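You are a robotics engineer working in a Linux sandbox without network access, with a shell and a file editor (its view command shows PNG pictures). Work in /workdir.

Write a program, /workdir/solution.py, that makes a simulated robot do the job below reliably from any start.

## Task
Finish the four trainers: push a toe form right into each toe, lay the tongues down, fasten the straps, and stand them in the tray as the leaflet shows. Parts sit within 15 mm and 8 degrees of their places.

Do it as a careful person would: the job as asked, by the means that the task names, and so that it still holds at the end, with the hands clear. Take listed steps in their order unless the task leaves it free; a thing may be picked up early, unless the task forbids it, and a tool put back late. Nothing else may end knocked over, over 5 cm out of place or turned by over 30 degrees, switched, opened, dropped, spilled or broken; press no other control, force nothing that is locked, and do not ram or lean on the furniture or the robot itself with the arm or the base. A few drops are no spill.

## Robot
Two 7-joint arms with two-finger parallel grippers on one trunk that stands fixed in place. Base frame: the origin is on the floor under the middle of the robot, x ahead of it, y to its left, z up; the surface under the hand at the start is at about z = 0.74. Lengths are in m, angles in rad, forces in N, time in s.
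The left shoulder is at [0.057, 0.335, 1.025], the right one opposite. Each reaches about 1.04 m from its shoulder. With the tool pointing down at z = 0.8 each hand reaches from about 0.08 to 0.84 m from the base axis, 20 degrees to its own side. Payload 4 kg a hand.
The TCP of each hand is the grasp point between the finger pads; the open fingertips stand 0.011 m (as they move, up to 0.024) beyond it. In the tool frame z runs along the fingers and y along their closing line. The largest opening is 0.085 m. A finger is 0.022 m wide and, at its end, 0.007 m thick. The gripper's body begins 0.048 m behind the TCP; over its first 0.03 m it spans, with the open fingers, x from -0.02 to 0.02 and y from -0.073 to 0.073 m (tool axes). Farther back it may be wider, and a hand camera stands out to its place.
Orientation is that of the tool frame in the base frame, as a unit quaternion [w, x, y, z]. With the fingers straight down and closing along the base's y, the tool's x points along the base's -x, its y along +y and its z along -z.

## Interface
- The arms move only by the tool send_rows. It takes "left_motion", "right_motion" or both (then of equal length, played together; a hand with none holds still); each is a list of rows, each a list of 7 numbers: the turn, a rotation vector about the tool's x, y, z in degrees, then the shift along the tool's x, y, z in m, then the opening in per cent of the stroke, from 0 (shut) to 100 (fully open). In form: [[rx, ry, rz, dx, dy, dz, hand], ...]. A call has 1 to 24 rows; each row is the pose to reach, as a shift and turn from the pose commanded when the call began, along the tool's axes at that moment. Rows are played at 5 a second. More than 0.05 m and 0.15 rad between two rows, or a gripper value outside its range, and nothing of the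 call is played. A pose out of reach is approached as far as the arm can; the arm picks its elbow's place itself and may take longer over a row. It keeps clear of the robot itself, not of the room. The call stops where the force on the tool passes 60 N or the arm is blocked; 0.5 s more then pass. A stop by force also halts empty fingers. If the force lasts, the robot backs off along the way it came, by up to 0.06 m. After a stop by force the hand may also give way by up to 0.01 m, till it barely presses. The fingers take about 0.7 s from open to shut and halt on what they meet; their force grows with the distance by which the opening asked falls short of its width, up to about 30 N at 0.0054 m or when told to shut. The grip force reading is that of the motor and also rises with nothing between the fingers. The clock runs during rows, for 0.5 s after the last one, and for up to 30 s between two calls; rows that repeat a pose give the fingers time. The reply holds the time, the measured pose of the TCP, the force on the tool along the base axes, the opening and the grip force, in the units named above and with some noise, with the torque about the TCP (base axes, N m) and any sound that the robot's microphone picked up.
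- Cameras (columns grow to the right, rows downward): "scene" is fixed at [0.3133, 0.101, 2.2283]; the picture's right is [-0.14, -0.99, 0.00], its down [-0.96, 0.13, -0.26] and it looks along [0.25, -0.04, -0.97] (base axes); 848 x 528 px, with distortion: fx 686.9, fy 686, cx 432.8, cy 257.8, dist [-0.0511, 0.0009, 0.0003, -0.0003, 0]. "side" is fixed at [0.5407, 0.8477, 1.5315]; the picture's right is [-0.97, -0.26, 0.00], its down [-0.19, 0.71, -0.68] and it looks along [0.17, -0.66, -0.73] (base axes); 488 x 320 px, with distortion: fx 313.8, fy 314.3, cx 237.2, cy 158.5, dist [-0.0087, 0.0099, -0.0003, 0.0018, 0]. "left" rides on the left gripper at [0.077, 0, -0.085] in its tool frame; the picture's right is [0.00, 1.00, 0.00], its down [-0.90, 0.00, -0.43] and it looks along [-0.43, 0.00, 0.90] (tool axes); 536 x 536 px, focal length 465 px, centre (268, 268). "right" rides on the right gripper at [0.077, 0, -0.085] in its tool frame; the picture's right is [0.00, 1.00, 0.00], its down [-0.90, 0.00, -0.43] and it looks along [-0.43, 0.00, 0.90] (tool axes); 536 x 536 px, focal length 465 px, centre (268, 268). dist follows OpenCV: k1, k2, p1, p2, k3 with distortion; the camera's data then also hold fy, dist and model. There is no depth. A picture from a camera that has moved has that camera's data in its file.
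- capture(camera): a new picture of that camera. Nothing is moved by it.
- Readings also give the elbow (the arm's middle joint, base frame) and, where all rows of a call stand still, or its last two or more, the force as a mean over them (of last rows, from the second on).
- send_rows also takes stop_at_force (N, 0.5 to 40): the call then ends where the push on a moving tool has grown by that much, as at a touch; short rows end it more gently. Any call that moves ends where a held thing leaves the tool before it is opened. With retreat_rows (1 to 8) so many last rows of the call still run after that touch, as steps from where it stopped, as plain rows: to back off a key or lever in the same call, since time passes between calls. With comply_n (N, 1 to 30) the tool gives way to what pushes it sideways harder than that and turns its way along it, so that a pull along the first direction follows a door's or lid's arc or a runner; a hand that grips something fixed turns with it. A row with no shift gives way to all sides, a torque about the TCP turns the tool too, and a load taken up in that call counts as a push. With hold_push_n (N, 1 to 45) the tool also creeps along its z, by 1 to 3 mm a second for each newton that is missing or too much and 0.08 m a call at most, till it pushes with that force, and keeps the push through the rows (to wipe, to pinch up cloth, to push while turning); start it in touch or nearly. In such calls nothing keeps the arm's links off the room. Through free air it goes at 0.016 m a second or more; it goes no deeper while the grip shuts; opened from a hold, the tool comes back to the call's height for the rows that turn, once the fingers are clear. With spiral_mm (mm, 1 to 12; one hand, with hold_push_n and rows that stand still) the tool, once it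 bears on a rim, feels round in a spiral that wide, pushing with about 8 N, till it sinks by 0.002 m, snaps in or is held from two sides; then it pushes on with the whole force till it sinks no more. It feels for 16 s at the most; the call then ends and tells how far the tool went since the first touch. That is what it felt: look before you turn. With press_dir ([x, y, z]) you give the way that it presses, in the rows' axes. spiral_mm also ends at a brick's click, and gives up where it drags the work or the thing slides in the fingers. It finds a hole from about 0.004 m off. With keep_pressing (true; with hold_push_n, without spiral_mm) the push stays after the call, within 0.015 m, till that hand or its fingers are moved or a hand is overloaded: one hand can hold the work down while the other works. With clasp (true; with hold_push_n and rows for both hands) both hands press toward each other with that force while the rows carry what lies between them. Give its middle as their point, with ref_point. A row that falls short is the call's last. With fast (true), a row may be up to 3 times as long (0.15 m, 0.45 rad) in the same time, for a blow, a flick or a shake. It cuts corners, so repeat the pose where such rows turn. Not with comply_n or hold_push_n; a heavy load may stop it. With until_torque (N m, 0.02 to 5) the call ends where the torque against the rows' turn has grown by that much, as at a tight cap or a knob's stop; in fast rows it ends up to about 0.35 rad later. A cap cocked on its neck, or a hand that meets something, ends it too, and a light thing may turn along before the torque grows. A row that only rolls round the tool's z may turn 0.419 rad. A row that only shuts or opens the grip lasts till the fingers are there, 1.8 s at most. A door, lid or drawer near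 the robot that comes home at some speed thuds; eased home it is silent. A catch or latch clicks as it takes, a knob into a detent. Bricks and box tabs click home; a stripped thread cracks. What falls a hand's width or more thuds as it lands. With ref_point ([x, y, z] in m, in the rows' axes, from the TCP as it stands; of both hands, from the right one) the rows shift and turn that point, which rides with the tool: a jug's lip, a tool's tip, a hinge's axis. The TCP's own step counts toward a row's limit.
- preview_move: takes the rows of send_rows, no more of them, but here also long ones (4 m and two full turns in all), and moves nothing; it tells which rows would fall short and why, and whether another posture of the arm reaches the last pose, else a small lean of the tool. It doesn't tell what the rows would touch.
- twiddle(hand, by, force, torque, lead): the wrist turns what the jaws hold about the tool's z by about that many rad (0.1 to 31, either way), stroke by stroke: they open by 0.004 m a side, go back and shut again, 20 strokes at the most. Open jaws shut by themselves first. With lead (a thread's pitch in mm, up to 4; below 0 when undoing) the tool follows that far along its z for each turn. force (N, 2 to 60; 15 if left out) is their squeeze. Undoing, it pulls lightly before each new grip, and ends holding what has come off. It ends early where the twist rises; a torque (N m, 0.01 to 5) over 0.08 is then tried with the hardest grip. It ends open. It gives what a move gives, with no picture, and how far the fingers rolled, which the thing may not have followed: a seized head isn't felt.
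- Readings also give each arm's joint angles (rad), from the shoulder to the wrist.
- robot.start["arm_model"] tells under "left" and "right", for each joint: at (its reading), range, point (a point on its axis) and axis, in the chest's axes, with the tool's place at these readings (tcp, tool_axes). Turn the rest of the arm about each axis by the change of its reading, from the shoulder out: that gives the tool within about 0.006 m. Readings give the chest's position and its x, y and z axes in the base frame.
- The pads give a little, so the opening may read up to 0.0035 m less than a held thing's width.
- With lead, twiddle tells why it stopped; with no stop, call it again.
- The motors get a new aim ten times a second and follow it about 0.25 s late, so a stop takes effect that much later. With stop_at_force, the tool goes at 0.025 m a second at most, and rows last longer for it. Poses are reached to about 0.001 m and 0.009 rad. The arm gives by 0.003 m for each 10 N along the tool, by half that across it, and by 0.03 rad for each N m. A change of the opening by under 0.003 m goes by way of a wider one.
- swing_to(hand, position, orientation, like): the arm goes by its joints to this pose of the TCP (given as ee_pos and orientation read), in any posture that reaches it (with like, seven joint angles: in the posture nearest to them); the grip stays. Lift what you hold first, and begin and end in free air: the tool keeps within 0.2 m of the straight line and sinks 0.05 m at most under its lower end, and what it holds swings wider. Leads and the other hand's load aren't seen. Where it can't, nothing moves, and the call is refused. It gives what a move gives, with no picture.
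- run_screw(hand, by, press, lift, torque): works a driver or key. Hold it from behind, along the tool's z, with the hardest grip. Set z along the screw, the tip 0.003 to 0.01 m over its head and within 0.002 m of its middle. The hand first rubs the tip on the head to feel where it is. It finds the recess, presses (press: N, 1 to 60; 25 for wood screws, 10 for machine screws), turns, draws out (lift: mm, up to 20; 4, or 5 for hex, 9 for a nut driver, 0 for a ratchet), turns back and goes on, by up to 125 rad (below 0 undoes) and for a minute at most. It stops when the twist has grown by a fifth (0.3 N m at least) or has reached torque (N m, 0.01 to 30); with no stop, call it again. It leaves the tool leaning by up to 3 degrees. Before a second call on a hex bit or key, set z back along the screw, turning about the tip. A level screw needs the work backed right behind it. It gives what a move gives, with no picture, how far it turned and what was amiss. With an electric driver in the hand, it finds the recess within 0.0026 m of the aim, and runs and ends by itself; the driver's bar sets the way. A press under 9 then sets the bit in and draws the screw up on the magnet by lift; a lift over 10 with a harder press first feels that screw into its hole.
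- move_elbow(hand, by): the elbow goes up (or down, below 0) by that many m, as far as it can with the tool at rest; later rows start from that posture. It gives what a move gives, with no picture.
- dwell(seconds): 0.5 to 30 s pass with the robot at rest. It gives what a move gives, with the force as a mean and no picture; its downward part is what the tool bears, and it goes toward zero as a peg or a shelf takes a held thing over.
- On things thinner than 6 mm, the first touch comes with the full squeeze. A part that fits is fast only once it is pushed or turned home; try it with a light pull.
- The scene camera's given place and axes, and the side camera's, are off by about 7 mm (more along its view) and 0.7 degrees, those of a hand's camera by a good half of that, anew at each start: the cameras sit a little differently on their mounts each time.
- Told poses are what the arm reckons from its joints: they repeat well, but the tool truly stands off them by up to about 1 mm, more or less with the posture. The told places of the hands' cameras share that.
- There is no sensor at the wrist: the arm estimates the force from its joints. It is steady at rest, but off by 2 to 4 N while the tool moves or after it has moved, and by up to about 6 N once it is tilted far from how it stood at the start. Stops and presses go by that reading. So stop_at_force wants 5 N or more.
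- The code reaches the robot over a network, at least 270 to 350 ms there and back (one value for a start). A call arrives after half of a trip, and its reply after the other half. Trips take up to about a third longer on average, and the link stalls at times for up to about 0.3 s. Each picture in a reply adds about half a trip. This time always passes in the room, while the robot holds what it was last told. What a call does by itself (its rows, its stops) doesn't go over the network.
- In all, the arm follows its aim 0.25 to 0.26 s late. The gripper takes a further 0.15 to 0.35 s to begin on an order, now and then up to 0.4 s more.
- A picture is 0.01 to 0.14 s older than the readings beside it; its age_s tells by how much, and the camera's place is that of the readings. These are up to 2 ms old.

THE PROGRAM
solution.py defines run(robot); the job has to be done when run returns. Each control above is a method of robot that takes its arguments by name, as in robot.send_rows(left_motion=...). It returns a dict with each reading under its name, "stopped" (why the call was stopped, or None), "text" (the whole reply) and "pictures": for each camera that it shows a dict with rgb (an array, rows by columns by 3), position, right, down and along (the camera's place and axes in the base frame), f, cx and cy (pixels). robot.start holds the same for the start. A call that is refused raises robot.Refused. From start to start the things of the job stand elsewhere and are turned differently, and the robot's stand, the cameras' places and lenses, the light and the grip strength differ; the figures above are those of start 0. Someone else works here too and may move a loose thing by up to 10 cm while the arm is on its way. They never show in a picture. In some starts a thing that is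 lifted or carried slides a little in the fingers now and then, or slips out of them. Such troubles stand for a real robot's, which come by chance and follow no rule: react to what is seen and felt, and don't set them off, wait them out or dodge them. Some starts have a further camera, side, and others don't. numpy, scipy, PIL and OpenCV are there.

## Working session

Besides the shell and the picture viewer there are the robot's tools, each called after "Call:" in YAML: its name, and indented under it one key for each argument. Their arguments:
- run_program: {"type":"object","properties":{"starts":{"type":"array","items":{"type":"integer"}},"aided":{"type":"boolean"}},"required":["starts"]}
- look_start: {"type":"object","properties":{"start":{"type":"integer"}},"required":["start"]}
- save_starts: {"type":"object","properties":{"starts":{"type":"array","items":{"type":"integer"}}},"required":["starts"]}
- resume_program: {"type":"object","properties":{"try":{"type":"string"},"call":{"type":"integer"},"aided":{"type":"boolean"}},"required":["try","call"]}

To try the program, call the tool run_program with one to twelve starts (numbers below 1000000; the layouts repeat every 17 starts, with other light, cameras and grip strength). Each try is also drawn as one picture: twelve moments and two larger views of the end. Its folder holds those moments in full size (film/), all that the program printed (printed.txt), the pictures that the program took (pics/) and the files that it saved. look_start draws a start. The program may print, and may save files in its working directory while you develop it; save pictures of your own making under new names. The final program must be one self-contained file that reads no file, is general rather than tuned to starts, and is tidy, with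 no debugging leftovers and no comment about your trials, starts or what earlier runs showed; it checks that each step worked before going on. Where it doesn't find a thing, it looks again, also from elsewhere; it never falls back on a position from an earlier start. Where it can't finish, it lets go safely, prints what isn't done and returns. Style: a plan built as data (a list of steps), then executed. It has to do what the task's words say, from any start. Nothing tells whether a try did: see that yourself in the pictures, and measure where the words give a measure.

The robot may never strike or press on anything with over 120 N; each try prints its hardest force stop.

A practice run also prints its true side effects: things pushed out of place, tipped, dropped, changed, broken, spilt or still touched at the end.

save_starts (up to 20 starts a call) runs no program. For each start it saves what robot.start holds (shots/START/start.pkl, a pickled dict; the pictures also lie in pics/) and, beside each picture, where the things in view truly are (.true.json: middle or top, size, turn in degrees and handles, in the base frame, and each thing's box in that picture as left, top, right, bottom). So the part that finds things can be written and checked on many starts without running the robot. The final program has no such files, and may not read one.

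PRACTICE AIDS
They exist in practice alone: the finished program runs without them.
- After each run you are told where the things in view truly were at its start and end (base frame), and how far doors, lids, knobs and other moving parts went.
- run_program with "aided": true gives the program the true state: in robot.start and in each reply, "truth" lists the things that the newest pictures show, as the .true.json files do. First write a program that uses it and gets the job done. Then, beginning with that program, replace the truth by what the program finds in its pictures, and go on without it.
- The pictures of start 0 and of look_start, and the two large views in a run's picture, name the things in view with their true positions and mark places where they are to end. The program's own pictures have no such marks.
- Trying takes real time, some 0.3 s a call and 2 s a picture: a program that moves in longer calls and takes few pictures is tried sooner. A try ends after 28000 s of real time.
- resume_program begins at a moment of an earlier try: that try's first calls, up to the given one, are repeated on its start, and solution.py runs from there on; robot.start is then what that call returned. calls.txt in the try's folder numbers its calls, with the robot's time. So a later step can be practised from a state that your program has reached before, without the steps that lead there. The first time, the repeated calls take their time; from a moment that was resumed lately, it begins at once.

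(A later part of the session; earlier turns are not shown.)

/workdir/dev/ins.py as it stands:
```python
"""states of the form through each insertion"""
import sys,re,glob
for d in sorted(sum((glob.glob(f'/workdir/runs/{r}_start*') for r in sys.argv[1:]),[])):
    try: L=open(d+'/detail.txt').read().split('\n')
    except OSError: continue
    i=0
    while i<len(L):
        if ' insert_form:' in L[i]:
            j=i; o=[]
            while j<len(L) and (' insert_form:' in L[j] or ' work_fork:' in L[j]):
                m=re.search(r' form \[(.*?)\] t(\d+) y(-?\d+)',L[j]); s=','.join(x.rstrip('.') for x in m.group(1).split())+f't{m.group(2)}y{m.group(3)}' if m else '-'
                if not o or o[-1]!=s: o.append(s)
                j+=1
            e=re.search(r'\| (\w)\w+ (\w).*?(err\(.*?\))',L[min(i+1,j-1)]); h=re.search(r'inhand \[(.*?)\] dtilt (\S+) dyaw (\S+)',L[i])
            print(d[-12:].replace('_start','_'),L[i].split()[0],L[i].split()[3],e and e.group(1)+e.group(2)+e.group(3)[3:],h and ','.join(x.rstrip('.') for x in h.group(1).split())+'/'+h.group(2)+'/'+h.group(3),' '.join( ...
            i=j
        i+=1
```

Call:
run_program:
  starts: [141,142,143,144,145,146,147,148]
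  aided: true

```text
start 141: the program ran to its end; ended at 1865 s after 898 calls; force stops 0; side effects: none; picture: runs/036_start141/film.png
truly, at the start (base frame, m): pair tray middle [0.714, 0.081, 0.752], turned -89.0 degrees; blue left trainer middle [0.696, 0.362, 0.793], turned -86.0 degrees; toe form middle [0.977, 0.515, 0.76], turned -78.0 degrees; blue right trainer middle [0.679, 0.487, 0.793], turned -91.0 degrees; toe form middle [0.892, 0.302, 0.76], turned -179.0 degrees; green left trainer middle [0.697, -0.377, 0.793], turned -111.0 degrees; toe form middle [0.879, -0.202, 0.76], turned -4.0 degrees; green right trainer middle [0.688, -0.221, 0.793], turned -96.0 degrees; toe form middle [0.914, -0.356, 0.76], turned 147.0 degrees; green right strap end middle [0.7, -0.144, 0.88], turned to 68.8 degrees (shut 0.0, open 70.0); green right inner collar middle [0.657, -0.189, 0.812], turned to -0.0 degrees (shut 0.0, open 28.0); green right outer collar middle [0.651, -0.246, 0.812], turned to -0.0 degrees (shut 0.0, open 28.0); green right tongue middle [0.712, -0.224, 0.845], turned to 60.0 degrees (shut 0.0, open 75.0); green right strap middle [0.698, -0.162, 0.824], turned to 86.0 degrees (shut 0.0, open 88.0); blue left strap end middle [0.704, 0.286, 0.88], turned to 68.8 degrees (shut 0.0, open 70.0); green left outer collar middle [0.675, -0.338, 0.812], turned to -0.0 degrees (shut 0.0, open 28.0)
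truly, at the end (base frame, m): pair tray middle [0.714, 0.081, 0.752], turned -89.0 degrees; blue left trainer middle [0.696, 0.362, 0.793], turned -86.0 degrees; toe form middle [0.775, 0.312, 0.778], turned -41.0 degrees; blue right trainer middle [0.748, 0.485, 0.793], turned -91.0 degrees; toe form middle [0.8, 0.487, 0.783], turned -90.0 degrees; green left trainer middle [0.708, -0.381, 0.793], turned -111.0 degrees; toe form middle [0.776, -0.228, 0.783], turned -101.0 degrees; green right trainer middle [0.725, -0.225, 0.793], turned -97.0 degrees; toe form middle [0.756, -0.4, 0.783], turned -110.0 degrees; green left strap end middle [0.684, -0.456, 0.879], turned to 69.5 degrees (shut 0.0, open 70.0); green left tongue middle [0.732, -0.389, 0.845], turned to 62.0 degrees (shut 0.0, open 75.0); green left inner collar middle [0.666, -0.395, 0.812], turned to -0.0 degrees (shut 0.0, open 28.0); green left outer collar middle [0.686, -0.342, 0.812], turned to -0.0 degrees (shut 0.0, open 28.0); green left strap middle [0.69, -0.438, 0.824], turned to 86.8 degrees (shut 0.0, open 88.0); green right outer collar middle [0.688, -0.25, 0.812], turned to -0.0 degrees (shut 0.0, open 28.0); green right tongue middle [0.75, -0.229, 0.845], turned to 62.1 degrees (shut 0.0, open 75.0)
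truly, parts that move: green right strap end turns from 0 (shut) to 70 (open) degrees: 68.8 at the start, 68.8 to 69.5 on the way, 69.5 at the end; green right inner collar turns from 0 (shut) to 28 (open) degrees: -0 at the start, -0 to 10.6 on the way, -0 at the end; green right outer collar turns from 0 (shut) to 28 (open) degrees: -0 at the start, -0 to 10.7 on the way, -0 at the end; green right tongue turns from 0 (shut) to 75 (open) degrees: 60 at the start, 60 to 62.2 on the way, 62.1 at the end; green right strap turns from 0 (shut) to 88 (open) degrees: 86 at the start, 86 to 86.8 on the way, 86.8 at the end; blue left strap end turns from 0 (shut) to 70 (open) degrees: 68.8 at the start, 68.8 to 69 on the way, 69 at the end; green left outer collar turns from 0 (shut) to 28 (open) degrees: -0 at the start, -0 to 10.3 on the way, -0 at the end; blue left inner collar turns from 0 (shut) to 28 (open) degrees: -0 at the start, -0 to -0 on the way, -0 at the end
 cpu 243

start 142: the program ran to its end; ended at 1860 s after 790 calls; force stops 0; side effects: none; picture: runs/036_start142/film.png
truly, at the start (base frame, m): pair tray middle [0.711, 0.089, 0.752], turned -91.0 degrees; blue left trainer middle [0.698, 0.365, 0.793], turned -90.0 degrees; toe form middle [0.905, 0.494, 0.76], turned 179.0 degrees; blue right trainer middle [0.71, 0.528, 0.793], turned -77.0 degrees; toe form middle [0.893, 0.297, 0.76], turned 179.0 degrees; green left trainer middle [0.685, -0.331, 0.793], turned -94.0 degrees; toe form middle [0.902, -0.191, 0.76], turned -101.0 degrees; green right trainer middle [0.679, -0.201, 0.793], turned -95.0 degrees; toe form middle [0.969, -0.318, 0.76], turned -8.0 degrees; green right strap end middle [0.689,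 -0.124, 0.88], turned to 68.8 degrees (shut 0.0, open 70.0); green right inner collar middle [0.646, -0.17, 0.812], turned to -0.0 degrees (shut 0.0, open 28.0); green right outer collar middle [0.642, -0.227, 0.812], turned to -0.0 degrees (shut 0.0, open 28.0); green right strap middle [0.687, -0.142, 0.824], turned to 86.0 degrees (shut 0.0, open 88.0); green right tongue middle [0.702, -0.204, 0.845], turned to 60.0 degrees (shut 0.0, open 75.0); blue left strap end middle [0.702, 0.288, 0.88], turned to 68.8 degrees (shut 0.0, open 70.0); green left outer collar middle [0.652, -0.3, 0.812], turned to -0.0 degrees (shut 0.0, open 28.0)
truly, at the end (base frame, m): pair tray middle [0.691, 0.084, 0.752], turned -85.0 degrees; blue left trainer middle [0.741, 0.444, 0.793], turned -99.0 degrees; toe form middle [0.739, 0.563, 0.783], turned -90.0 degrees; blue right trainer middle [0.688, 0.563, 0.793], turned -90.0 degrees; toe form middle [0.709, 0.449, 0.822], turned -82.0 degrees; green left trainer middle [0.702, -0.333, 0.793], turned -95.0 degrees; toe form middle [0.753, -0.34, 0.783], turned -93.0 degrees; green right trainer middle [0.715, -0.207, 0.793], turned -97.0 degrees; toe form middle [0.765, -0.212, 0.783], turned -99.0 degrees; blue left strap end middle [0.731, 0.364, 0.878], turned to 70.4 degrees (shut 0.0, open 70.0); blue left inner collar middle [0.703, 0.422, 0.812], turned to -0.0 degrees (shut 0.0, open 28.0); blue left tongue middle [0.775, 0.439, 0.846], turned to 75.0 degrees (shut 0.0, open 75.0); blue left outer collar middle [0.712, 0.478, 0.812], turned to -0.0 degrees (shut 0.0, open 28.0); blue right tongue middle [0.713, 0.562, 0.845], turned to 62.5 degrees (shut 0.0, open 75.0); blue left strap middle [0.734, 0.384, 0.824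], turned to 88.0 degrees (shut 0.0, open 88.0); blue right outer collar middle [0.653, 0.534, 0.812], turned to -0.0 degrees (shut 0.0, open 28.0)
truly, parts that move: green right strap end turns from 0 (shut) to 70 (open) degrees: 68.8 at the start, 68.8 to 69.4 on the way, 69.3 at the end; green right inner collar turns from 0 (shut) to 28 (open) degrees: -0 at the start, -0 to 11.9 on the way, -0 at the end; green right outer collar turns from 0 (shut) to 28 (open) degrees: -0 at the start, -0 to 10.2 on the way, -0 at the end; green right strap turns from 0 (shut) to 88 (open) degrees: 86 at the start, 86 to 86.7 on the way, 86.7 at the end; green right tongue turns from 0 (shut) to 75 (open) degrees: 60 at the start, 60 to 62.4 on the way, 62.4 at the end; blue left strap end turns from 0 (shut) to 70 (open) degrees: 68.8 at the start, 68.8 to 70.4 on the way, 70.4 at the end; green left outer collar turns from 0 (shut) to 28 (open) degrees: -0 at the start, -0 to 10.2 on the way, -0 at the end; blue left inner collar turns from 0 (shut) to 28 (open) degrees: -0 at the start, -0 to -0 on the way, -0 at the end
 cpu 155

start 143: the program ran to its end; ended at 1671 s after 711 calls; force stops 0; side effects: none; picture: runs/036_start143/film.png
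truly, at the start (base frame, m): pair tray middle [0.702, 0.077, 0.752], turned 92.0 degrees; blue left trainer middle [0.713, 0.369, 0.793], turned -86.0 degrees; toe form middle [1.005, 0.399, 0.76], turned -76.0 degrees; blue right trainer middle [0.698, 0.489, 0.793], turned -90.0 degrees; toe form middle [0.883, 0.368, 0.76], turned -179.0 degrees; green left trainer middle [0.673, -0.352, 0.793], turned -89.0 degrees; toe form middle [0.957, -0.19, 0.76], turned -85.0 degrees; green right trainer middle [0.706, -0.227, 0.793], turned -89.0 degrees; toe form middle [0.894, -0.353, 0.76], turned 23.0 degrees; green right strap end middle [0.708, -0.15, 0.88], turned to 68.8 degrees (shut 0.0, open 70.0); green right inner collar middle [0.67, -0.2, 0.812], turned to -0.0 degrees (shut 0.0, open 28.0); green right strap middle [0.707, -0.167, 0.824], turned to 86.0 degrees (shut 0.0, open 88.0); green right outer collar middle [0.672, -0.257, 0.812], turned to -0.0 degrees (shut 0.0, open 28.0); green right tongue middle [0.73, -0.227, 0.845], turned to 60.0 degrees (shut 0.0, open 75.0); green left outer collar middle [0.638, -0.323, 0.812], turned to -0.0 degrees (shut 0.0, open 28.0); blue left strap end middle [0.722, 0.292, 0.88], turned to 68.8 degrees (shut 0.0, open 70.0)
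truly, at the end (base frame, m): pair tray middle [0.702, 0.077, 0.752], turned 92.0 degrees; blue left trainer middle [0.73, 0.384, 0.793], turned -87.0 degrees; toe form middle [0.781, 0.386, 0.783], turned -88.0 degrees; blue right trainer middle [0.713, 0.564, 0.793], turned -96.0 degrees; toe form middle [0.763, 0.558, 0.783], turned -97.0 degrees; green left trainer middle [0.845, -0.358, 0.793], turned -92.0 degrees; toe form middle [0.77, -0.222, 0.783], turned -90.0 degrees; green right trainer middle [0.719, -0.222, 0.793], turned -90.0 degrees; toe form middle [0.897, -0.361, 0.783], turned -93.0 degrees; blue left strap end middle [0.737, 0.305, 0.878], turned to 69.8 degrees (shut 0.0, open 70.0); blue left tongue middle [0.755, 0.386, 0.845], turned to 61.4 degrees (shut 0.0, open 75.0); blue left outer collar middle [0.694, 0.412, 0.812], turned to -0.0 degrees (shut 0.0, open 28.0); blue left inner collar middle [0.697, 0.355, 0.812], turned to -0.0 degrees (shut 0.0, open 28.0); blue left strap middle [0.735, 0.324, 0.824], turned to 87.2 degrees (shut 0.0, open 88.0); blue right outer collar middle [0.676, 0.538, 0.812], turned to -0.0 degrees (shut 0.0, open 28.0); blue right tongue middle [0.738, 0.56, 0.845], turned to 61.8 degrees (shut 0.0, open 75.0)
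truly, parts that move: green right strap end turns from 0 (shut) to 70 (open) degrees: 68.8 at the start, 68.8 to 69.8 on the way, 69.8 at the end; green right inner collar turns from 0 (shut) to 28 (open) degrees: -0 at the start, -0 to 11.5 on the way, -0 at the end; green right strap turns from 0 (shut) to 88 (open) degrees: 86 at the start, 86 to 87.3 on the way, 87.3 at the end; green right outer collar turns from 0 (shut) to 28 (open) degrees: -0 at the start, -0 to 10.8 on the way, -0 at the end; green right tongue turns from 0 (shut) to 75 (open) degrees: 60 at the start, 59.9 to 62.4 on the way, 62.4 at the end; green left outer collar turns from 0 (shut) to 28 (open) degrees: -0 at the start, -0 to 9.9 on the way, -0 at the end; blue left strap end turns from 0 (shut) to 70 (open) degrees: 68.8 at the start, 68.8 to 69.8 on the way, 69.8 at the end; blue left inner collar turns from 0 (shut) to 28 (open) degrees: -0 at the start, -0 to 12.9 on the way, -0 at the end
 cpu 137

start 144: the program ran to its end; ended at 1030 s after 442 calls; force stops 0; side effects: none; picture: runs/036_start144/film.png
truly, at the start (base frame, m): pair tray middle [0.717, 0.08, 0.752], turned -92.0 degrees; blue left trainer middle [0.679, 0.372, 0.793], turned -91.0 degrees; toe form middle [0.894, 0.493, 0.76], turned 103.0 degrees; blue right trainer middle [0.672, 0.544, 0.793], turned -49.0 degrees; toe form middle [0.949, 0.351, 0.76], turned 174.0 degrees; green left trainer middle [0.7, -0.359, 0.793], turned -67.0 degrees; toe form middle [0.9, -0.123, 0.76], turned -2.0 degrees; green right trainer middle [0.676, -0.2, 0.793], turned -92.0 degrees; toe form middle [0.965, -0.365, 0.76], turned -101.0 degrees; green right strap end middle [0.681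, -0.123, 0.88], turned to 68.8 degrees (shut 0.0, open 70.0); green right inner collar middle [0.642, -0.171, 0.812], turned to -0.0 degrees (shut 0.0, open 28.0); green right outer collar middle [0.64, -0.228, 0.812], turned to -0.0 degrees (shut 0.0, open 28.0); green right strap middle [0.68, -0.141, 0.824], turned to 86.0 degrees (shut 0.0, open 88.0); green right tongue middle [0.699, -0.201, 0.845], turned to 60.0 degrees (shut 0.0, open 75.0); blue right strap end middle [0.624, 0.605, 0.88], turned to 68.8 degrees (shut 0.0, open 70.0); green left outer collar middle [0.656, -0.346, 0.812], turned to -0.0 degrees (shut 0.0, open 28.0)
truly, at the end (base frame, m): pair tray middle [0.717, 0.08, 0.752], turned -92.0 degrees; blue left trainer middle [0.693, 0.372, 0.793], turned -91.0 degrees; toe form middle [0.711, 0.601, 0.783], turned -78.0 degrees; blue right trainer middle [0.664, 0.581, 0.793], turned -72.0 degrees; toe form middle [0.744, 0.371, 0.783], turned -90.0 degrees; green left trainer middle [0.616, -0.42, 0.793], turned -84.0 degrees; toe form middle [0.747, -0.202, 0.783], turned -93.0 degrees; green right trainer middle [0.695, -0.2, 0.793], turned -93.0 degrees; toe form middle [0.579, -0.417, 0.814], turned 13.0 degrees; green right strap end middle [0.702, -0.122, 0.879], turned to 69.3 degrees (shut 0.0, open 70.0); green right tongue middle [0.721, -0.202, 0.845], turned to 62.8 degrees (shut 0.0, open 75.0); green right outer collar middle [0.659, -0.228, 0.812], turned to -0.0 degrees (shut 0.0, open 28.0); green right inner collar middle [0.662, -0.171, 0.812], turned to -0.0 degrees (shut 0.0, open 28.0); green right strap middle [0.701, -0.141, 0.824], turned to 86.6 degrees (shut 0.0, open 88.0); green left strap end middle [0.621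, -0.434, 0.883], turned to 42.2 degrees (shut 0.0, open 70.0); green left tongue middle [0.641, -0.416, 0.845], turned to 61.3 degrees (shut 0.0, open 75.0)
truly, parts that move: green right strap end turns from 0 (shut) to 70 (open) degrees: 68.8 at the start, 68.8 to 69.3 on the way, 69.3 at the end; green right inner collar turns from 0 (shut) to 28 (open) degrees: -0 at the start, -0 to 10.9 on the way, -0 at the end; green right outer collar turns from 0 (shut) to 28 (open) degrees: -0 at the start, -0 to 11.8 on the way, -0 at the end; green right strap turns from 0 (shut) to 88 (open) degrees: 86 at the start, 86 to 86.6 on the way, 86.6 at the end; green right tongue turns from 0 (shut) to 75 (open) degrees: 60 at the start, 60 to 62.9 on the way, 62.8 at the end; blue right strap end turns from 0 (shut) to 70 (open) degrees: 68.8 at the start, 68.8 to 69.6 on the way, 69.6 at the end; green left outer collar turns from 0 (shut) to 28 (open) degrees: -0 at the start, -0 to 25.3 on the way, -0 at the end; blue right strap turns from 0 (shut) to 88 (open) degrees: 86 at the start, 86 to 87 on the way, 87 at the end
 cpu 117

start 145: the program ran to its end; ended at 1065 s after 431 calls; force stops 0; side effects: none; picture: runs/036_start145/film.png
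truly, at the start (base frame, m): pair tray middle [0.641, 0.069, 0.752], turned -90.0 degrees; blue left trainer middle [0.656, 0.365, 0.793], turned -93.0 degrees; toe form middle [0.895, 0.553, 0.76], turned 80.0 degrees; blue right trainer middle [0.644, 0.607, 0.793], turned -24.0 degrees; toe form middle [0.843, 0.325, 0.76], turned 177.0 degrees; green left trainer middle [0.654, -0.352, 0.793], turned -103.0 degrees; toe form middle [0.848, -0.147, 0.76], turned 4.0 degrees; green right trainer middle [0.65, -0.212, 0.793], turned -86.0 degrees; toe form middle [0.84, -0.377, 0.76], turned -3.0 degrees; blue left strap end middle [0.655, 0.288, 0.88], turned to 68.8 degrees (shut 0.0, open 70.0); green right strap end middle [0.648, -0.135, 0.88], turned to 68.8 degrees (shut 0.0, open 70.0); blue left inner collar middle [0.62, 0.339, 0.812], turned to -0.0 degrees (shut 0.0, open 28.0); blue left strap middle [0.656, 0.305, 0.824], turned to 86.0 degrees (shut 0.0, open 88.0); green right inner collar middle [0.613, -0.187, 0.812], turned to -0.0 degrees (shut 0.0, open 28.0); blue left tongue middle [0.68, 0.364, 0.845], turned to 60.0 degrees (shut 0.0, open 75.0); blue left outer collar middle [0.623, 0.396, 0.812], turned to -0.0 degrees (shut 0.0, open 28.0)
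truly, at the end (base frame, m): pair tray middle [0.641, 0.069, 0.752], turned -90.0 degrees; blue left trainer middle [0.669, 0.365, 0.793], turned -93.0 degrees; toe form middle [0.671, 0.67, 0.783], turned -24.0 degrees; blue right trainer middle [0.651, 0.622, 0.793], turned -24.0 degrees; toe form middle [0.72, 0.361, 0.783], turned -93.0 degrees; green left trainer middle [0.672, -0.356, 0.793], turned -104.0 degrees; toe form middle [0.721, -0.371, 0.783], turned -104.0 degrees; green right trainer middle [0.667, -0.21, 0.793], turned -86.0 degrees; toe form middle [0.717, -0.205, 0.783], turned -87.0 degrees; green right strap end middle [0.664, -0.132, 0.879], turned to 69.1 degrees (shut 0.0, open 70.0); green right tongue middle [0.692, -0.209, 0.845], turned to 62.1 degrees (shut 0.0, open 75.0); green right inner collar middle [0.63, -0.185, 0.812], turned to -0.0 degrees (shut 0.0, open 28.0); green right outer collar middle [0.634, -0.242, 0.812], turned to -0.0 degrees (shut 0.0, open 28.0); green right strap middle [0.665, -0.151, 0.824], turned to 86.4 degrees (shut 0.0, open 88.0); green left outer collar middle [0.645, -0.319, 0.812], turned to -0.0 degrees (shut 0.0, open 28.0); green left tongue middle [0.696, -0.362, 0.845], turned to 62.1 degrees (shut 0.0, open 75.0)
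truly, parts that move: blue left strap end turns from 0 (shut) to 70 (open) degrees: 68.8 at the start, 68.8 to 69.2 on the way, 69.2 at the end; green right strap end turns from 0 (shut) to 70 (open) degrees: 68.8 at the start, 68.8 to 69.1 on the way, 69.1 at the end; blue left inner collar turns from 0 (shut) to 28 (open) degrees: -0 at the start, -0 to 10.5 on the way, -0 at the end; blue left strap turns from 0 (shut) to 88 (open) degrees: 86 at the start, 86 to 86.5 on the way, 86.5 at the end; green right inner collar turns from 0 (shut) to 28 (open) degrees: -0 at the start, -0 to 13 on the way, -0 at the end; blue left tongue turns from 0 (shut) to 75 (open) degrees: 60 at the start, 60 to 64.6 on the way, 64.6 at the end; blue left outer collar turns from 0 (shut) to 28 (open) degrees: -0 at the start, -0 to 10.4 on the way, -0 at the end; green left strap end turns from 0 (shut) to 70 (open) degrees: 68.8 at the start, 68.8 to 69.1 on the way, 69.1 at the end
; cpu 87

start 146: the program ran to its end; ended at 1237 s after 521 calls; force stops 0; side effects: none; picture: runs/036_start146/film.png
truly, at the start (base frame, m): pair tray middle [0.713, 0.081, 0.752], turned -89.0 degrees; blue left trainer middle [0.696, 0.371, 0.793], turned -92.0 degrees; toe form middle [0.93, 0.508, 0.76], turned 112.0 degrees; blue right trainer middle [0.694, 0.565, 0.793], turned -4.0 degrees; toe form middle [0.895, 0.356, 0.76], turned -178.0 degrees; green left trainer middle [0.697, -0.374, 0.793], turned -80.0 degrees; toe form middle [0.893, -0.19, 0.76], turned 3.0 degrees; green right trainer middle [0.701, -0.232, 0.793], turned -93.0 degrees; toe form middle [0.952, -0.3, 0.76], turned 88.0 degrees; green right strap end middle [0.708, -0.155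, 0.88], turned to 68.8 degrees (shut 0.0, open 70.0); green right inner collar middle [0.667, -0.203, 0.812], turned to -0.0 degrees (shut 0.0, open 28.0); green right strap middle [0.706, -0.173, 0.824], turned to 86.0 degrees (shut 0.0, open 88.0); green right outer collar middle [0.665, -0.26, 0.812], turned to -0.0 degrees (shut 0.0, open 28.0); green right tongue middle [0.725, -0.234, 0.845], turned to 60.0 degrees (shut 0.0, open 75.0); blue right strap end middle [0.618, 0.573, 0.88], turned to 68.8 degrees (shut 0.0, open 70.0); green left outer collar middle [0.658, -0.352, 0.812], turned to -0.0 degrees (shut 0.0, open 28.0)
truly, at the end (base frame, m): pair tray middle [0.713, 0.081, 0.752], turned -89.0 degrees; blue left trainer middle [0.707, 0.371, 0.793], turned -93.0 degrees; toe form middle [0.717, 0.588, 0.783], turned -48.0 degrees; blue right trainer middle [0.678, 0.555, 0.793], turned -49.0 degrees; toe form middle [0.758, 0.368, 0.783], turned -92.0 degrees; green left trainer middle [0.71, -0.372, 0.793], turned -80.0 degrees; toe form middle [0.752, -0.229, 0.783], turned -91.0 degrees; green right trainer middle [0.701, -0.23, 0.793], turned -90.0 degrees; toe form middle [0.761, -0.364, 0.783], turned -80.0 degrees; blue left strap end middle [0.707, 0.292, 0.879], turned to 69.7 degrees (shut 0.0, open 70.0); blue left tongue middle [0.735, 0.371, 0.845], turned to 66.0 degrees (shut 0.0, open 75.0); blue left inner collar middle [0.671, 0.345, 0.812], turned to -0.0 degrees (shut 0.0, open 28.0); blue left outer collar middle [0.674, 0.402, 0.812], turned to -0.0 degrees (shut 0.0, open 28.0); blue left strap middle [0.707, 0.311, 0.824], turned to 87.1 degrees (shut 0.0, open 88.0); blue right outer collar middle [0.671, 0.51, 0.812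], turned to -0.0 degrees (shut 0.0, open 28.0); blue right inner collar middle [0.634, 0.553, 0.812], turned to -0.0 degrees (shut 0.0, open 28.0)
truly, parts that move: green right strap end turns from 0 (shut) to 70 (open) degrees: 68.8 at the start, 68.8 to 69.4 on the way, 69.4 at the end; green right inner collar turns from 0 (shut) to 28 (open) degrees: -0 at the start, -0 to 12.8 on the way, -0 at the end; green right strap turns from 0 (shut) to 88 (open) degrees: 86 at the start, 86 to 86.8 on the way, 86.8 at the end; green right outer collar turns from 0 (shut) to 28 (open) degrees: -0 at the start, -0 to 11.8 on the way, -0 at the end; green right tongue turns from 0 (shut) to 75 (open) degrees: 60 at the start, 60 to 61.5 on the way, 61.4 at the end; blue right strap end turns from 0 (shut) to 70 (open) degrees: 68.8 at the start, 68.8 to 69.5 on the way, 69.5 at the end; green left outer collar turns from 0 (shut) to 28 (open) degrees: -0 at the start, -0 to 10.7 on the way, -0 at the end; blue right strap turns from 0 (shut) to 88 (open) degrees: 86 at the start, 86 to 86.9 on the way, 86.9 at the end
 cpu 105

start 147: the program ran to its end; ended at 991 s after 414 calls; force stops 0; side effects: none; picture: runs/036_start147/film.png
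truly, at the start (base frame, m): pair tray middle [0.648, 0.071, 0.752], turned -90.0 degrees; blue left trainer middle [0.65, 0.363, 0.793], turned -88.0 degrees; toe form middle [0.874, 0.5, 0.76], turned 179.0 degrees; blue right trainer middle [0.638, 0.499, 0.793], turned -97.0 degrees; toe form middle [0.837, 0.295, 0.76], turned -168.0 degrees; green left trainer middle [0.636, -0.365, 0.793], turned -97.0 degrees; toe form middle [0.847, -0.214, 0.76], turned 13.0 degrees; green right trainer middle [0.646, -0.235, 0.793], turned -95.0 degrees; toe form middle [0.895, -0.39, 0.76], turned 179.0 degrees; green right strap end middle [0.655, -0.158, 0.88], turned to 68.8 degrees (shut 0.0, open 70.0); green right inner collar middle [0.613, -0.205, 0.812], turned to -0.0 degrees (shut 0.0, open 28.0); green right outer collar middle [0.609, -0.262, 0.812], turned to -0.0 degrees (shut 0.0, open 28.0); green right tongue middle [0.669, -0.238, 0.845], turned to 60.0 degrees (shut 0.0, open 75.0); green right strap middle [0.653, -0.176, 0.824], turned to 86.0 degrees (shut 0.0, open 88.0); blue left strap end middle [0.656, 0.286, 0.88], turned to 68.8 degrees (shut 0.0, open 70.0); green left outer collar middle [0.605, -0.332, 0.812], turned to -0.0 degrees (shut 0.0, open 28.0)
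truly, at the end (base frame, m): pair tray middle [0.65, 0.077, 0.752], turned -90.0 degrees; blue left trainer middle [0.659, 0.363, 0.793], turned -88.0 degrees; toe form middle [0.711, 0.364, 0.783], turned -88.0 degrees; blue right trainer middle [0.66, 0.496, 0.793], turned -100.0 degrees; toe form middle [0.712, 0.49, 0.783], turned -94.0 degrees; green left trainer middle [0.647, -0.366, 0.793], turned -97.0 degrees; toe form middle [0.708, -0.239, 0.783], turned -95.0 degrees; green right trainer middle [0.657, -0.236, 0.793], turned -94.0 degrees; toe form middle [0.698, -0.373, 0.783], turned -96.0 degrees; blue left strap end middle [0.666, 0.285, 0.879], turned to 69.2 degrees (shut 0.0, open 70.0); blue left tongue middle [0.684, 0.365, 0.845], turned to 60.9 degrees (shut 0.0, open 75.0); blue left outer collar middle [0.624, 0.391, 0.812], turned to -0.0 degrees (shut 0.0, open 28.0); blue left inner collar middle [0.626, 0.334, 0.812], turned to -0.0 degrees (shut 0.0, open 28.0); blue left strap middle [0.665, 0.304, 0.824], turned to 86.5 degrees (shut 0.0, open 88.0); blue right outer collar middle [0.621, 0.473, 0.812], turned to -0.0 degrees (shut 0.0, open 28.0); blue right tongue middle [0.687, 0.491, 0.845], turned to 65.5 degrees (shut 0.0, open 75.0)
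truly, parts that move: green right strap end turns from 0 (shut) to 70 (open) degrees: 68.8 at the start, 68.8 to 69.3 on the way, 69.3 at the end; green right inner collar turns from 0 (shut) to 28 (open) degrees: -0 at the start, -0 to 11.7 on the way, -0 at the end; green right outer collar turns from 0 (shut) to 28 (open) degrees: -0 at the start, -0 to 11 on the way, -0 at the end; green right tongue turns from 0 (shut) to 75 (open) degrees: 60 at the start, 60 to 61.1 on the way, 61.1 at the end; green right strap turns from 0 (shut) to 88 (open) degrees: 86 at the start, 86 to 86.6 on the way, 86.6 at the end; blue left strap end turns from 0 (shut) to 70 (open) degrees: 68.8 at the start, 68.8 to 69.2 on the way, 69.2 at the end; green left outer collar turns from 0 (shut) to 28 (open) degrees: -0 at the start, -0 to 10.3 on the way, -0 at the end; blue left inner collar turns from 0 (shut) to 28 (open) degrees: -0 at the start, -0 to 11.4 on the way, -0 at the end
; cpu 76

start 148: the program ran to its end; ended at 1583 s after 687 calls; force stops 0; side effects: none; picture: runs/036_start148/film.png
truly, at the start (base frame, m): pair tray middle [0.648, 0.081, 0.752], turned -86.0 degrees; blue left trainer middle [0.632, 0.385, 0.793], turned -89.0 degrees; toe form middle [0.895, 0.481, 0.76], turned 95.0 degrees; blue right trainer middle [0.654, 0.543, 0.793], turned -81.0 degrees; toe form middle [0.843, 0.291, 0.76], turned 179.0 degrees; green left trainer middle [0.665, -0.416, 0.793], turned -62.0 degrees; toe form middle [0.877, -0.184, 0.76], turned -175.0 degrees; green right trainer middle [0.661, -0.245, 0.793], turned -91.0 degrees; toe form middle [0.851, -0.359, 0.76], turned 174.0 degrees; blue left strap end middle [0.637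, 0.308, 0.88], turned to 68.8 degrees (shut 0.0, open 70.0); green right strap end middle [0.666, -0.168, 0.88], turned to 68.8 degrees (shut 0.0, open 70.0); blue left strap middle [0.637, 0.325, 0.824], turned to 86.0 degrees (shut 0.0, open 88.0); blue left inner collar middle [0.599, 0.356, 0.812], turned to -0.0 degrees (shut 0.0, open 28.0); blue left tongue middle [0.656, 0.386, 0.845], turned to 60.0 degrees (shut 0.0, open 75.0); blue left outer collar middle [0.597, 0.413, 0.812], turned to -0.0 degrees (shut 0.0, open 28.0); green right inner collar middle [0.627, -0.217, 0.812], turned to -0.0 degrees (shut 0.0, open 28.0)
truly, at the end (base frame, m): pair tray middle [0.652, 0.08, 0.752], turned -85.0 degrees; blue left trainer middle [0.648, 0.386, 0.793], turned -90.0 degrees; toe form middle [0.722, 0.554, 0.783], turned -82.0 degrees; blue right trainer middle [0.672, 0.546, 0.793], turned -82.0 degrees; toe form middle [0.699, 0.386, 0.783], turned -89.0 degrees; green left trainer middle [0.687, -0.361, 0.793], turned -80.0 degrees; toe form middle [0.737, -0.353, 0.783], turned -77.0 degrees; green right trainer middle [0.718, -0.26, 0.793], turned -84.0 degrees; toe form middle [0.768, -0.253, 0.783], turned -87.0 degrees; blue left strap end middle [0.652, 0.307, 0.879], turned to 69.3 degrees (shut 0.0, open 70.0); blue left tongue middle [0.673, 0.387, 0.845], turned to 61.3 degrees (shut 0.0, open 75.0); blue left inner collar middle [0.614, 0.358, 0.812], turned to -0.0 degrees (shut 0.0, open 28.0); blue left outer collar middle [0.613, 0.415, 0.812], turned to -0.0 degrees (shut 0.0, open 28.0); blue left strap middle [0.651, 0.326, 0.824], turned to 86.7 degrees (shut 0.0, open 88.0); blue right outer collar middle [0.642, 0.512, 0.812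], turned to -0.0 degrees (shut 0.0, open 28.0); blue right tongue middle [0.696, 0.549, 0.845], turned to 61.3 degrees (shut 0.0, open 75.0)
truly, parts that move: blue left strap end turns from 0 (shut) to 70 (open) degrees: 68.8 at the start, 68.8 to 69.3 on the way, 69.3 at the end; green right strap end turns from 0 (shut) to 70 (open) degrees: 68.8 at the start, 68.7 to 70.4 on the way, 70.4 at the end; blue left strap turns from 0 (shut) to 88 (open) degrees: 86 at the start, 86 to 86.7 on the way, 86.7 at the end; blue left inner collar turns from 0 (shut) to 28 (open) degrees: -0 at the start, -0 to 12.1 on the way, -0 at the end; blue left tongue turns from 0 (shut) to 75 (open) degrees: 60 at the start, 60 to 61.4 on the way, 61.3 at the end; blue left outer collar turns from 0 (shut) to 28 (open) degrees: -0 at the start, -0 to 10.2 on the way, -0 at the end; green right inner collar turns from 0 (shut) to 28 (open) degrees: -0 at the start, -0 to 12.3 on the way, -0 at the end; green right outer collar turns from 0 (shut) to 28 (open) degrees: -0 at the start, -0 to 11.4 on the way, -0 at the end
 cpu 133
```

```bash
cd /workdir; python3 dev/ins.py 036 | cut -c1-12,36-200; python3 dev/s.py 036 141 142 144 | cut -c1-2600
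```

```text
036_141 #2191,-1/0/1 -15,0,100t53y1 -14,-0,100t53y1 -17,-1,102t44y1 -16,-1,101t44y0 -8,-2,72t38y-3 -23,-7,51t19y-2
036_141 #3640,-1/-0/-1 -13,-1,98t59y0 -16,-1,101t46y0 -16,-1,101t46y1 -4,1,75t38y1 -20,-8,51t19y-3
036_141 #862-1/0/-0 -15,1,97t53y1 -17,-0,99t46y1 -16,0,99t46y2 2,1,72t40y0 -7,2,56t17y-1
036_142 #4181,-0/-0/-1 -14,-1,99t49y-1 -16,-1,100t44y-1 -16,-1,100t43y-1 -16,-1,100t43y0 -6,0,76t33y0 -13,-2,58t19y-1
036_142 #4671,1/0/0 -15,1,100t49y0 -16,1,101t45y0 -16,1,101t44y0 -3,3,55t15y2 -3,3,55t16y2
036_142 #555,1,-0/-0/0 -15,1,100t50y0 -15,-0,100t50y0 -16,1,101t44y0 -16,-0,101t44y-1 -7,-1,71t37y-1 -14,-3,57t19y-2
036_142 #6812,-0,9/-10/-2 -29,-5,106t7y2 -33,-11,87t10y7 -33,-11,87t9y7 -33,-11,87t9y6
036_143 #213,0/-0/-0 -16,0,100t48y1 -16,1,100t48y1 -17,1,100t45y1 -16,1,100t45y1 -16,1,100t45y2 -4,1,71t38y1 -12,1,58t19y1
036_143 #405,-1/-0/-0 -15,-1,99t54y1 -15,0,99t54y1 -17,-0,100t46y1 -17,-1,100t45y1 -4,-0,75t37y1 -12,-2,58t19y-1 -12,-2,58t20y-1
036_143 #5320,-0/-0/-0 -15,-1,98t52y-1 -14,-1,98t52y-1 -16,-1,100t45y-1 -16,-1,100t45y0 -4,0,75t35y0 -11,-2,57t19y-2
036_143 #676-1,-0/-0/0 -17,-0,99t49y0 -17,-0,100t49y0 -18,-0,100t45y0 -18,-0,100t44y0 -5,0,77t35y0 -13,2,58t19y0
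036_144 #71 0,0/-0/-0 -16,-1,99t50y0 -17,-0,100t45y0 -17,-0,100t45y1 -4,0,76t36y1 -10,-2,56t18y-1
036_144 #318,-0,-0/-0/0 -17,-0,99t48y0 -17,1,99t48y0 -18,1,100t43y0 -17,1,99t43y1 -1,2,55t16y-1
036_144 #407-0,0/-0/0 -15,-1,100t49y0 -16,-1,100t45y0 -6,-0,77t34y0 -13,-1,58t19y0
036_145 #96 1/-0/1 -14,-0,99t48y1 -15,-0,99t48y1 -15,-0,99t45y1 -14,-0,99t46y0 -1,-2,54t15y0 -0,-1,54t15y0
036_145 #241,0/0/-0 -14,1,98t47y0 -14,2,98t47y0 -15,1,99t46y0 -15,1,99t45y1 -11,0,58t18y0 -12,1,58t18y0
036_145 #3021,-1/-0/-1 -17,1,99t47y-1 -17,1,100t47y-1 -17,1,100t45y-1 -17,1,100t45y0 -13,1,58t19y0 -13,1,58t20y0 -12,1,58t20y0
036_145 #395,-0/-0/-1 -14,1,99t50y0 -14,-0,99t50y0 -16,-0,100t44y0 -16,-0,100t44y-1 -1,-2,54t15y-1
036_146 #136,0/-0/-0 -16,1,98t67y0 -15,0,98t67y0 -21,0,102t47y0 -18,1,100t44y0 -17,-0,96t39y0 -20,4,52t20y0
036_146 #279,-0/0/-0 -17,-0,97t71y0 -22,-0,101t49y0 -20,1,99t42y1 -8,0,57t17y0 -8,0,57t18y0
036_146 #3870,-0/-0/1 -15,1,98t65y0 -15,0,98t65y0 -20,0,101t46y0 -18,0,100t41y0 -16,-0,94t41y1 -8,-1,57t18y0
036_146 #473,-0/0/-0 -15,0,99t79y-1 -15,1,99t79y-1 -15,0,99t79y-1 -23,1,104t50y0 -21,1,100t43y0 -2,1,77t48y0 -7,2,57t17y-1 -7,2,56t18y-1
036_147 #92 1/-0/0 -15,0,98t60y0 -14,1,99t60y0 -18,1,101t46y1 -17,1,99t40y1 -7,0,57t17y-1 -7,0,56t18y-2
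036_147 #1900,-2/-0/0 -13,4,93t74y15 -11,6,92t75y21 -11,5,90t72y22 -15,5,91t51y21 -8,6,81t60y19 -8,2,81t57y7 -6,3,79t54y9
036_147 #303,0/-0/0 -16,-0,98t61y0 -20,-1,101t45y0 -18,-1,99t40y0 -7,-2,56t17y-2 -7,-2,56t18y-2
036_147 #3790,0/-0/-0 -16,-0,99t59y0 -16,1,99t59y0 -19,-0,101t46y0 -19,1,101t46y0 -18,1,98t42y1 2,-0,71t38y0 -5,1,56t16y-1
036_148 #67 0,-1/-0/0 -17,-0,99t49y0 -18,0,100t46y0 -17,1,99t45y2 -6,6,49t16y5 -7,6,49t16y5
036_148 #174-1/-0/-1 -16,1,98t48y0 -16,-0,98t48y0 -16,-0,99t47y0 -3,0,75t37y0 -11,-1,58t18y0 -10,-1,58t19y0
036_148 #581,-0,-2/-5/0 -16,-0,95t45y0 -8,-6,49t16y-3
036_148 #651,-0/0/-1 -16,-1,99t49y0 -16,0,99t49y0 -17,0,100t44y0 -16,0,99t44y2 -9,1,57t18y2 -10,1,57t19y2
== 141 
  #27 I:br P ~ 
     INJ843,441,76,0,892,302,76,0 ?f 
  #46 I:br D LEFT#55 ~ [left hand was stopped on its way] ~ ?f 
  #63 I:br D ~ D ~ P ~ 
     INJ775,312,778,75,891,301,76,0 ?f 
  #117 I:br N ?f [form unseen] 
  #133 I:br N N ?f D D ~ 
     INJ775,312,778,75,715,135,77,6 ?f 
  #193 I:br D ~ P LEFT#228 (-23,-7,51 t19 y-2)s73/-14.299999999999999 H t (-23,-7,51 t19 y1)s72/-16.9 H t (-21,-5,51 t19 y2)s71/-18.2 U (-22,-6,51 t19 y3)s71/-18.2 H (3,-4,47 t13 y5)s47/-16.900000000000002 H (23,-1,42 t2 y4)s29/-5.2 U (52,3,43 t1 y1)s0/1.5 
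  #290 I:gr ?f ?f [lost sight of form] ?f 
  #314 I:gr N N D P ~ (-20,-8,51 t19 y-3)s68/-14.299999999999999 H (12,-6,43 t5 y-10)s38/-2.6 U (51,4,43 t1 y-6)s2/10.118500624961701 U (51,3,43 t1 y-4)s2/6.71774004495899 
  #412 I:bl ?f (52,3,43 t1 y1) ?f ?f [lost sight of form] ?f 
  #446 I:bl ?f = ?f ?f [lost sight of form] ?f 
  #480 I:bl ?f = ?f ?f [lost sight of form] ?f 
  #514 I:bl ?f ?f [lost sight of form] ?f 
  #540 I:bl ?f = ?f ?f [lost sight of form] ?f 
  #574 I:bl ?f = ?f ?f [lost sight of form] ?f 
  #608 I:bl ?f = ?f ?f [lost sight of form] ?f 
  #642 I:bl ?f = ?f ?f [lost sight of form] ?f 
  #676 I:bl ?f = ?f ?f [lost sight of form] ?f 
  #710 I:bl ?f = ?f ?f [lost sight of form] ?f 
  #744 I:bl ?f = N ?f ?f [lost sight of form] ?f 
  #791 I:bl ?f = ?f ?f [lost sight of form] ?f ND ?f 
  #835 I:gl D t P LEFT#871 (-7,2,56 t17 y-1)s48/1.3 U (28,2,42 t1 y-1)s21/1.3 U (52,-1,43 t1 y1)s0/-1 
  END 898 calls 1864.6 s; cpu 243
== 142 Mbr 
  #40 I:br N N D LEFT#73 ~ [left hand was stopped on its way] ~ ?f 
  #81 I:br D P ~ 
     INJ624,436,751,169 ?f 
  #115 I:br Mbl N...x3 [noway get at a toe form] 
  #160 I:br D ~ D ~ t N D ~ t D ~ D ~ P ~ 
     INJ654,452,762,112 ?f 
  #276 I:br Mbr Mbl N D ~ ~ Mbr P ~ 
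     INJ696,358,751,169,842,301,76,0 ?f 
  #372 I:br Mbl ~ t D ~ P (-13,-2,58 t19 y-1)s54/-5.2 U (14,-3,42 t2 y-2)s36/-1.3 U (51,0,43 t1 y0)s2/0.5 
  #456 I:gl P LEFT#476 (-3,3,55 t16 y2)s48/5.2 U (16,3,42 t2 y7)s33/-1.3 U (51,-3,43 t1 y2)s2/-3.5 
  #505 I:gr N N D t P (-14,-3,57 t19 y-2)s54/-6.5 U (-7,-7,49 t16 y-4)s57/-14.299999999999999 H (21,-4,42 t2 y-10)s30/1.3 U (51,4,43 t1 y-5)s1/8.71774004495899 U (50,1,43 t1 y-2)s2/2.813668317347258 Mbl 
  #625 I:bl N D LEFT#646 ~ [left hand was stopped on its way] ?f 
  #654 I:bl D ~ t P ~ ~ t ?bl (-33,-11,87 t9 y6)srolled/0 X D [left hand nohold] ~ ?f X D [left hand nohold] ~ ?f H t (-32,-1,82 t42 y16)s73/-18.2 H t (-32,-1,82 t43 y16)s73/-16.9 U t = H t = H t = U t (-32,-0,82 t43 y17)s73/-16.9 H t = H t = ND 
  END 790 calls 1859.4 s; cpu 155
== 144 
  #29 I:br D D P (-10,-2,56 t18 y-1)s52/-9.1 U (-17,-7,51 t18 y-4)s66/-14.299999999999999 H (17,-4,42 t2 y-8)s33/1.3 U (51,4,43 t1 y-5)s1/6.500000000000001 
  #118 I:gl P thud#128 ~ 
     INJ665,-368,81,103 ?f (-36,5,70 t103 y104)srolled/0 X [noway reach into green left]...x3 H t (-50,5,77 t101 y93)srolled/0 Mgl t [right hand was stopped on its way]...x3 [noway make room round green left]...x4 ND 
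  #190 I:bl N P ~ 
     INJ684,468,751,169 ?f 
  #221 I:bl (51,4,43 t1 y-5) Mbr D ~ D ~ P ~ 
     INJ747,227,765,0 ?f 
  #292 I:bl D P LEFT#327 (-1,2,55 t16 y-1)s43/3.9000000000000004 U (14,2,42 t2 y0)s37/2.6 U (51,-0,43 t1 y1)s1/-1 
  #357 I:gr N N D P (-13,-1,58 t19 y0)s53/-1.3 U (28,-2,42 t1 y1)s23/-3.9000000000000004 U (52,1,43 t1 y0)s2/-0.40738691426502516 
  END 442 calls 1029.1 s; cpu 117
```

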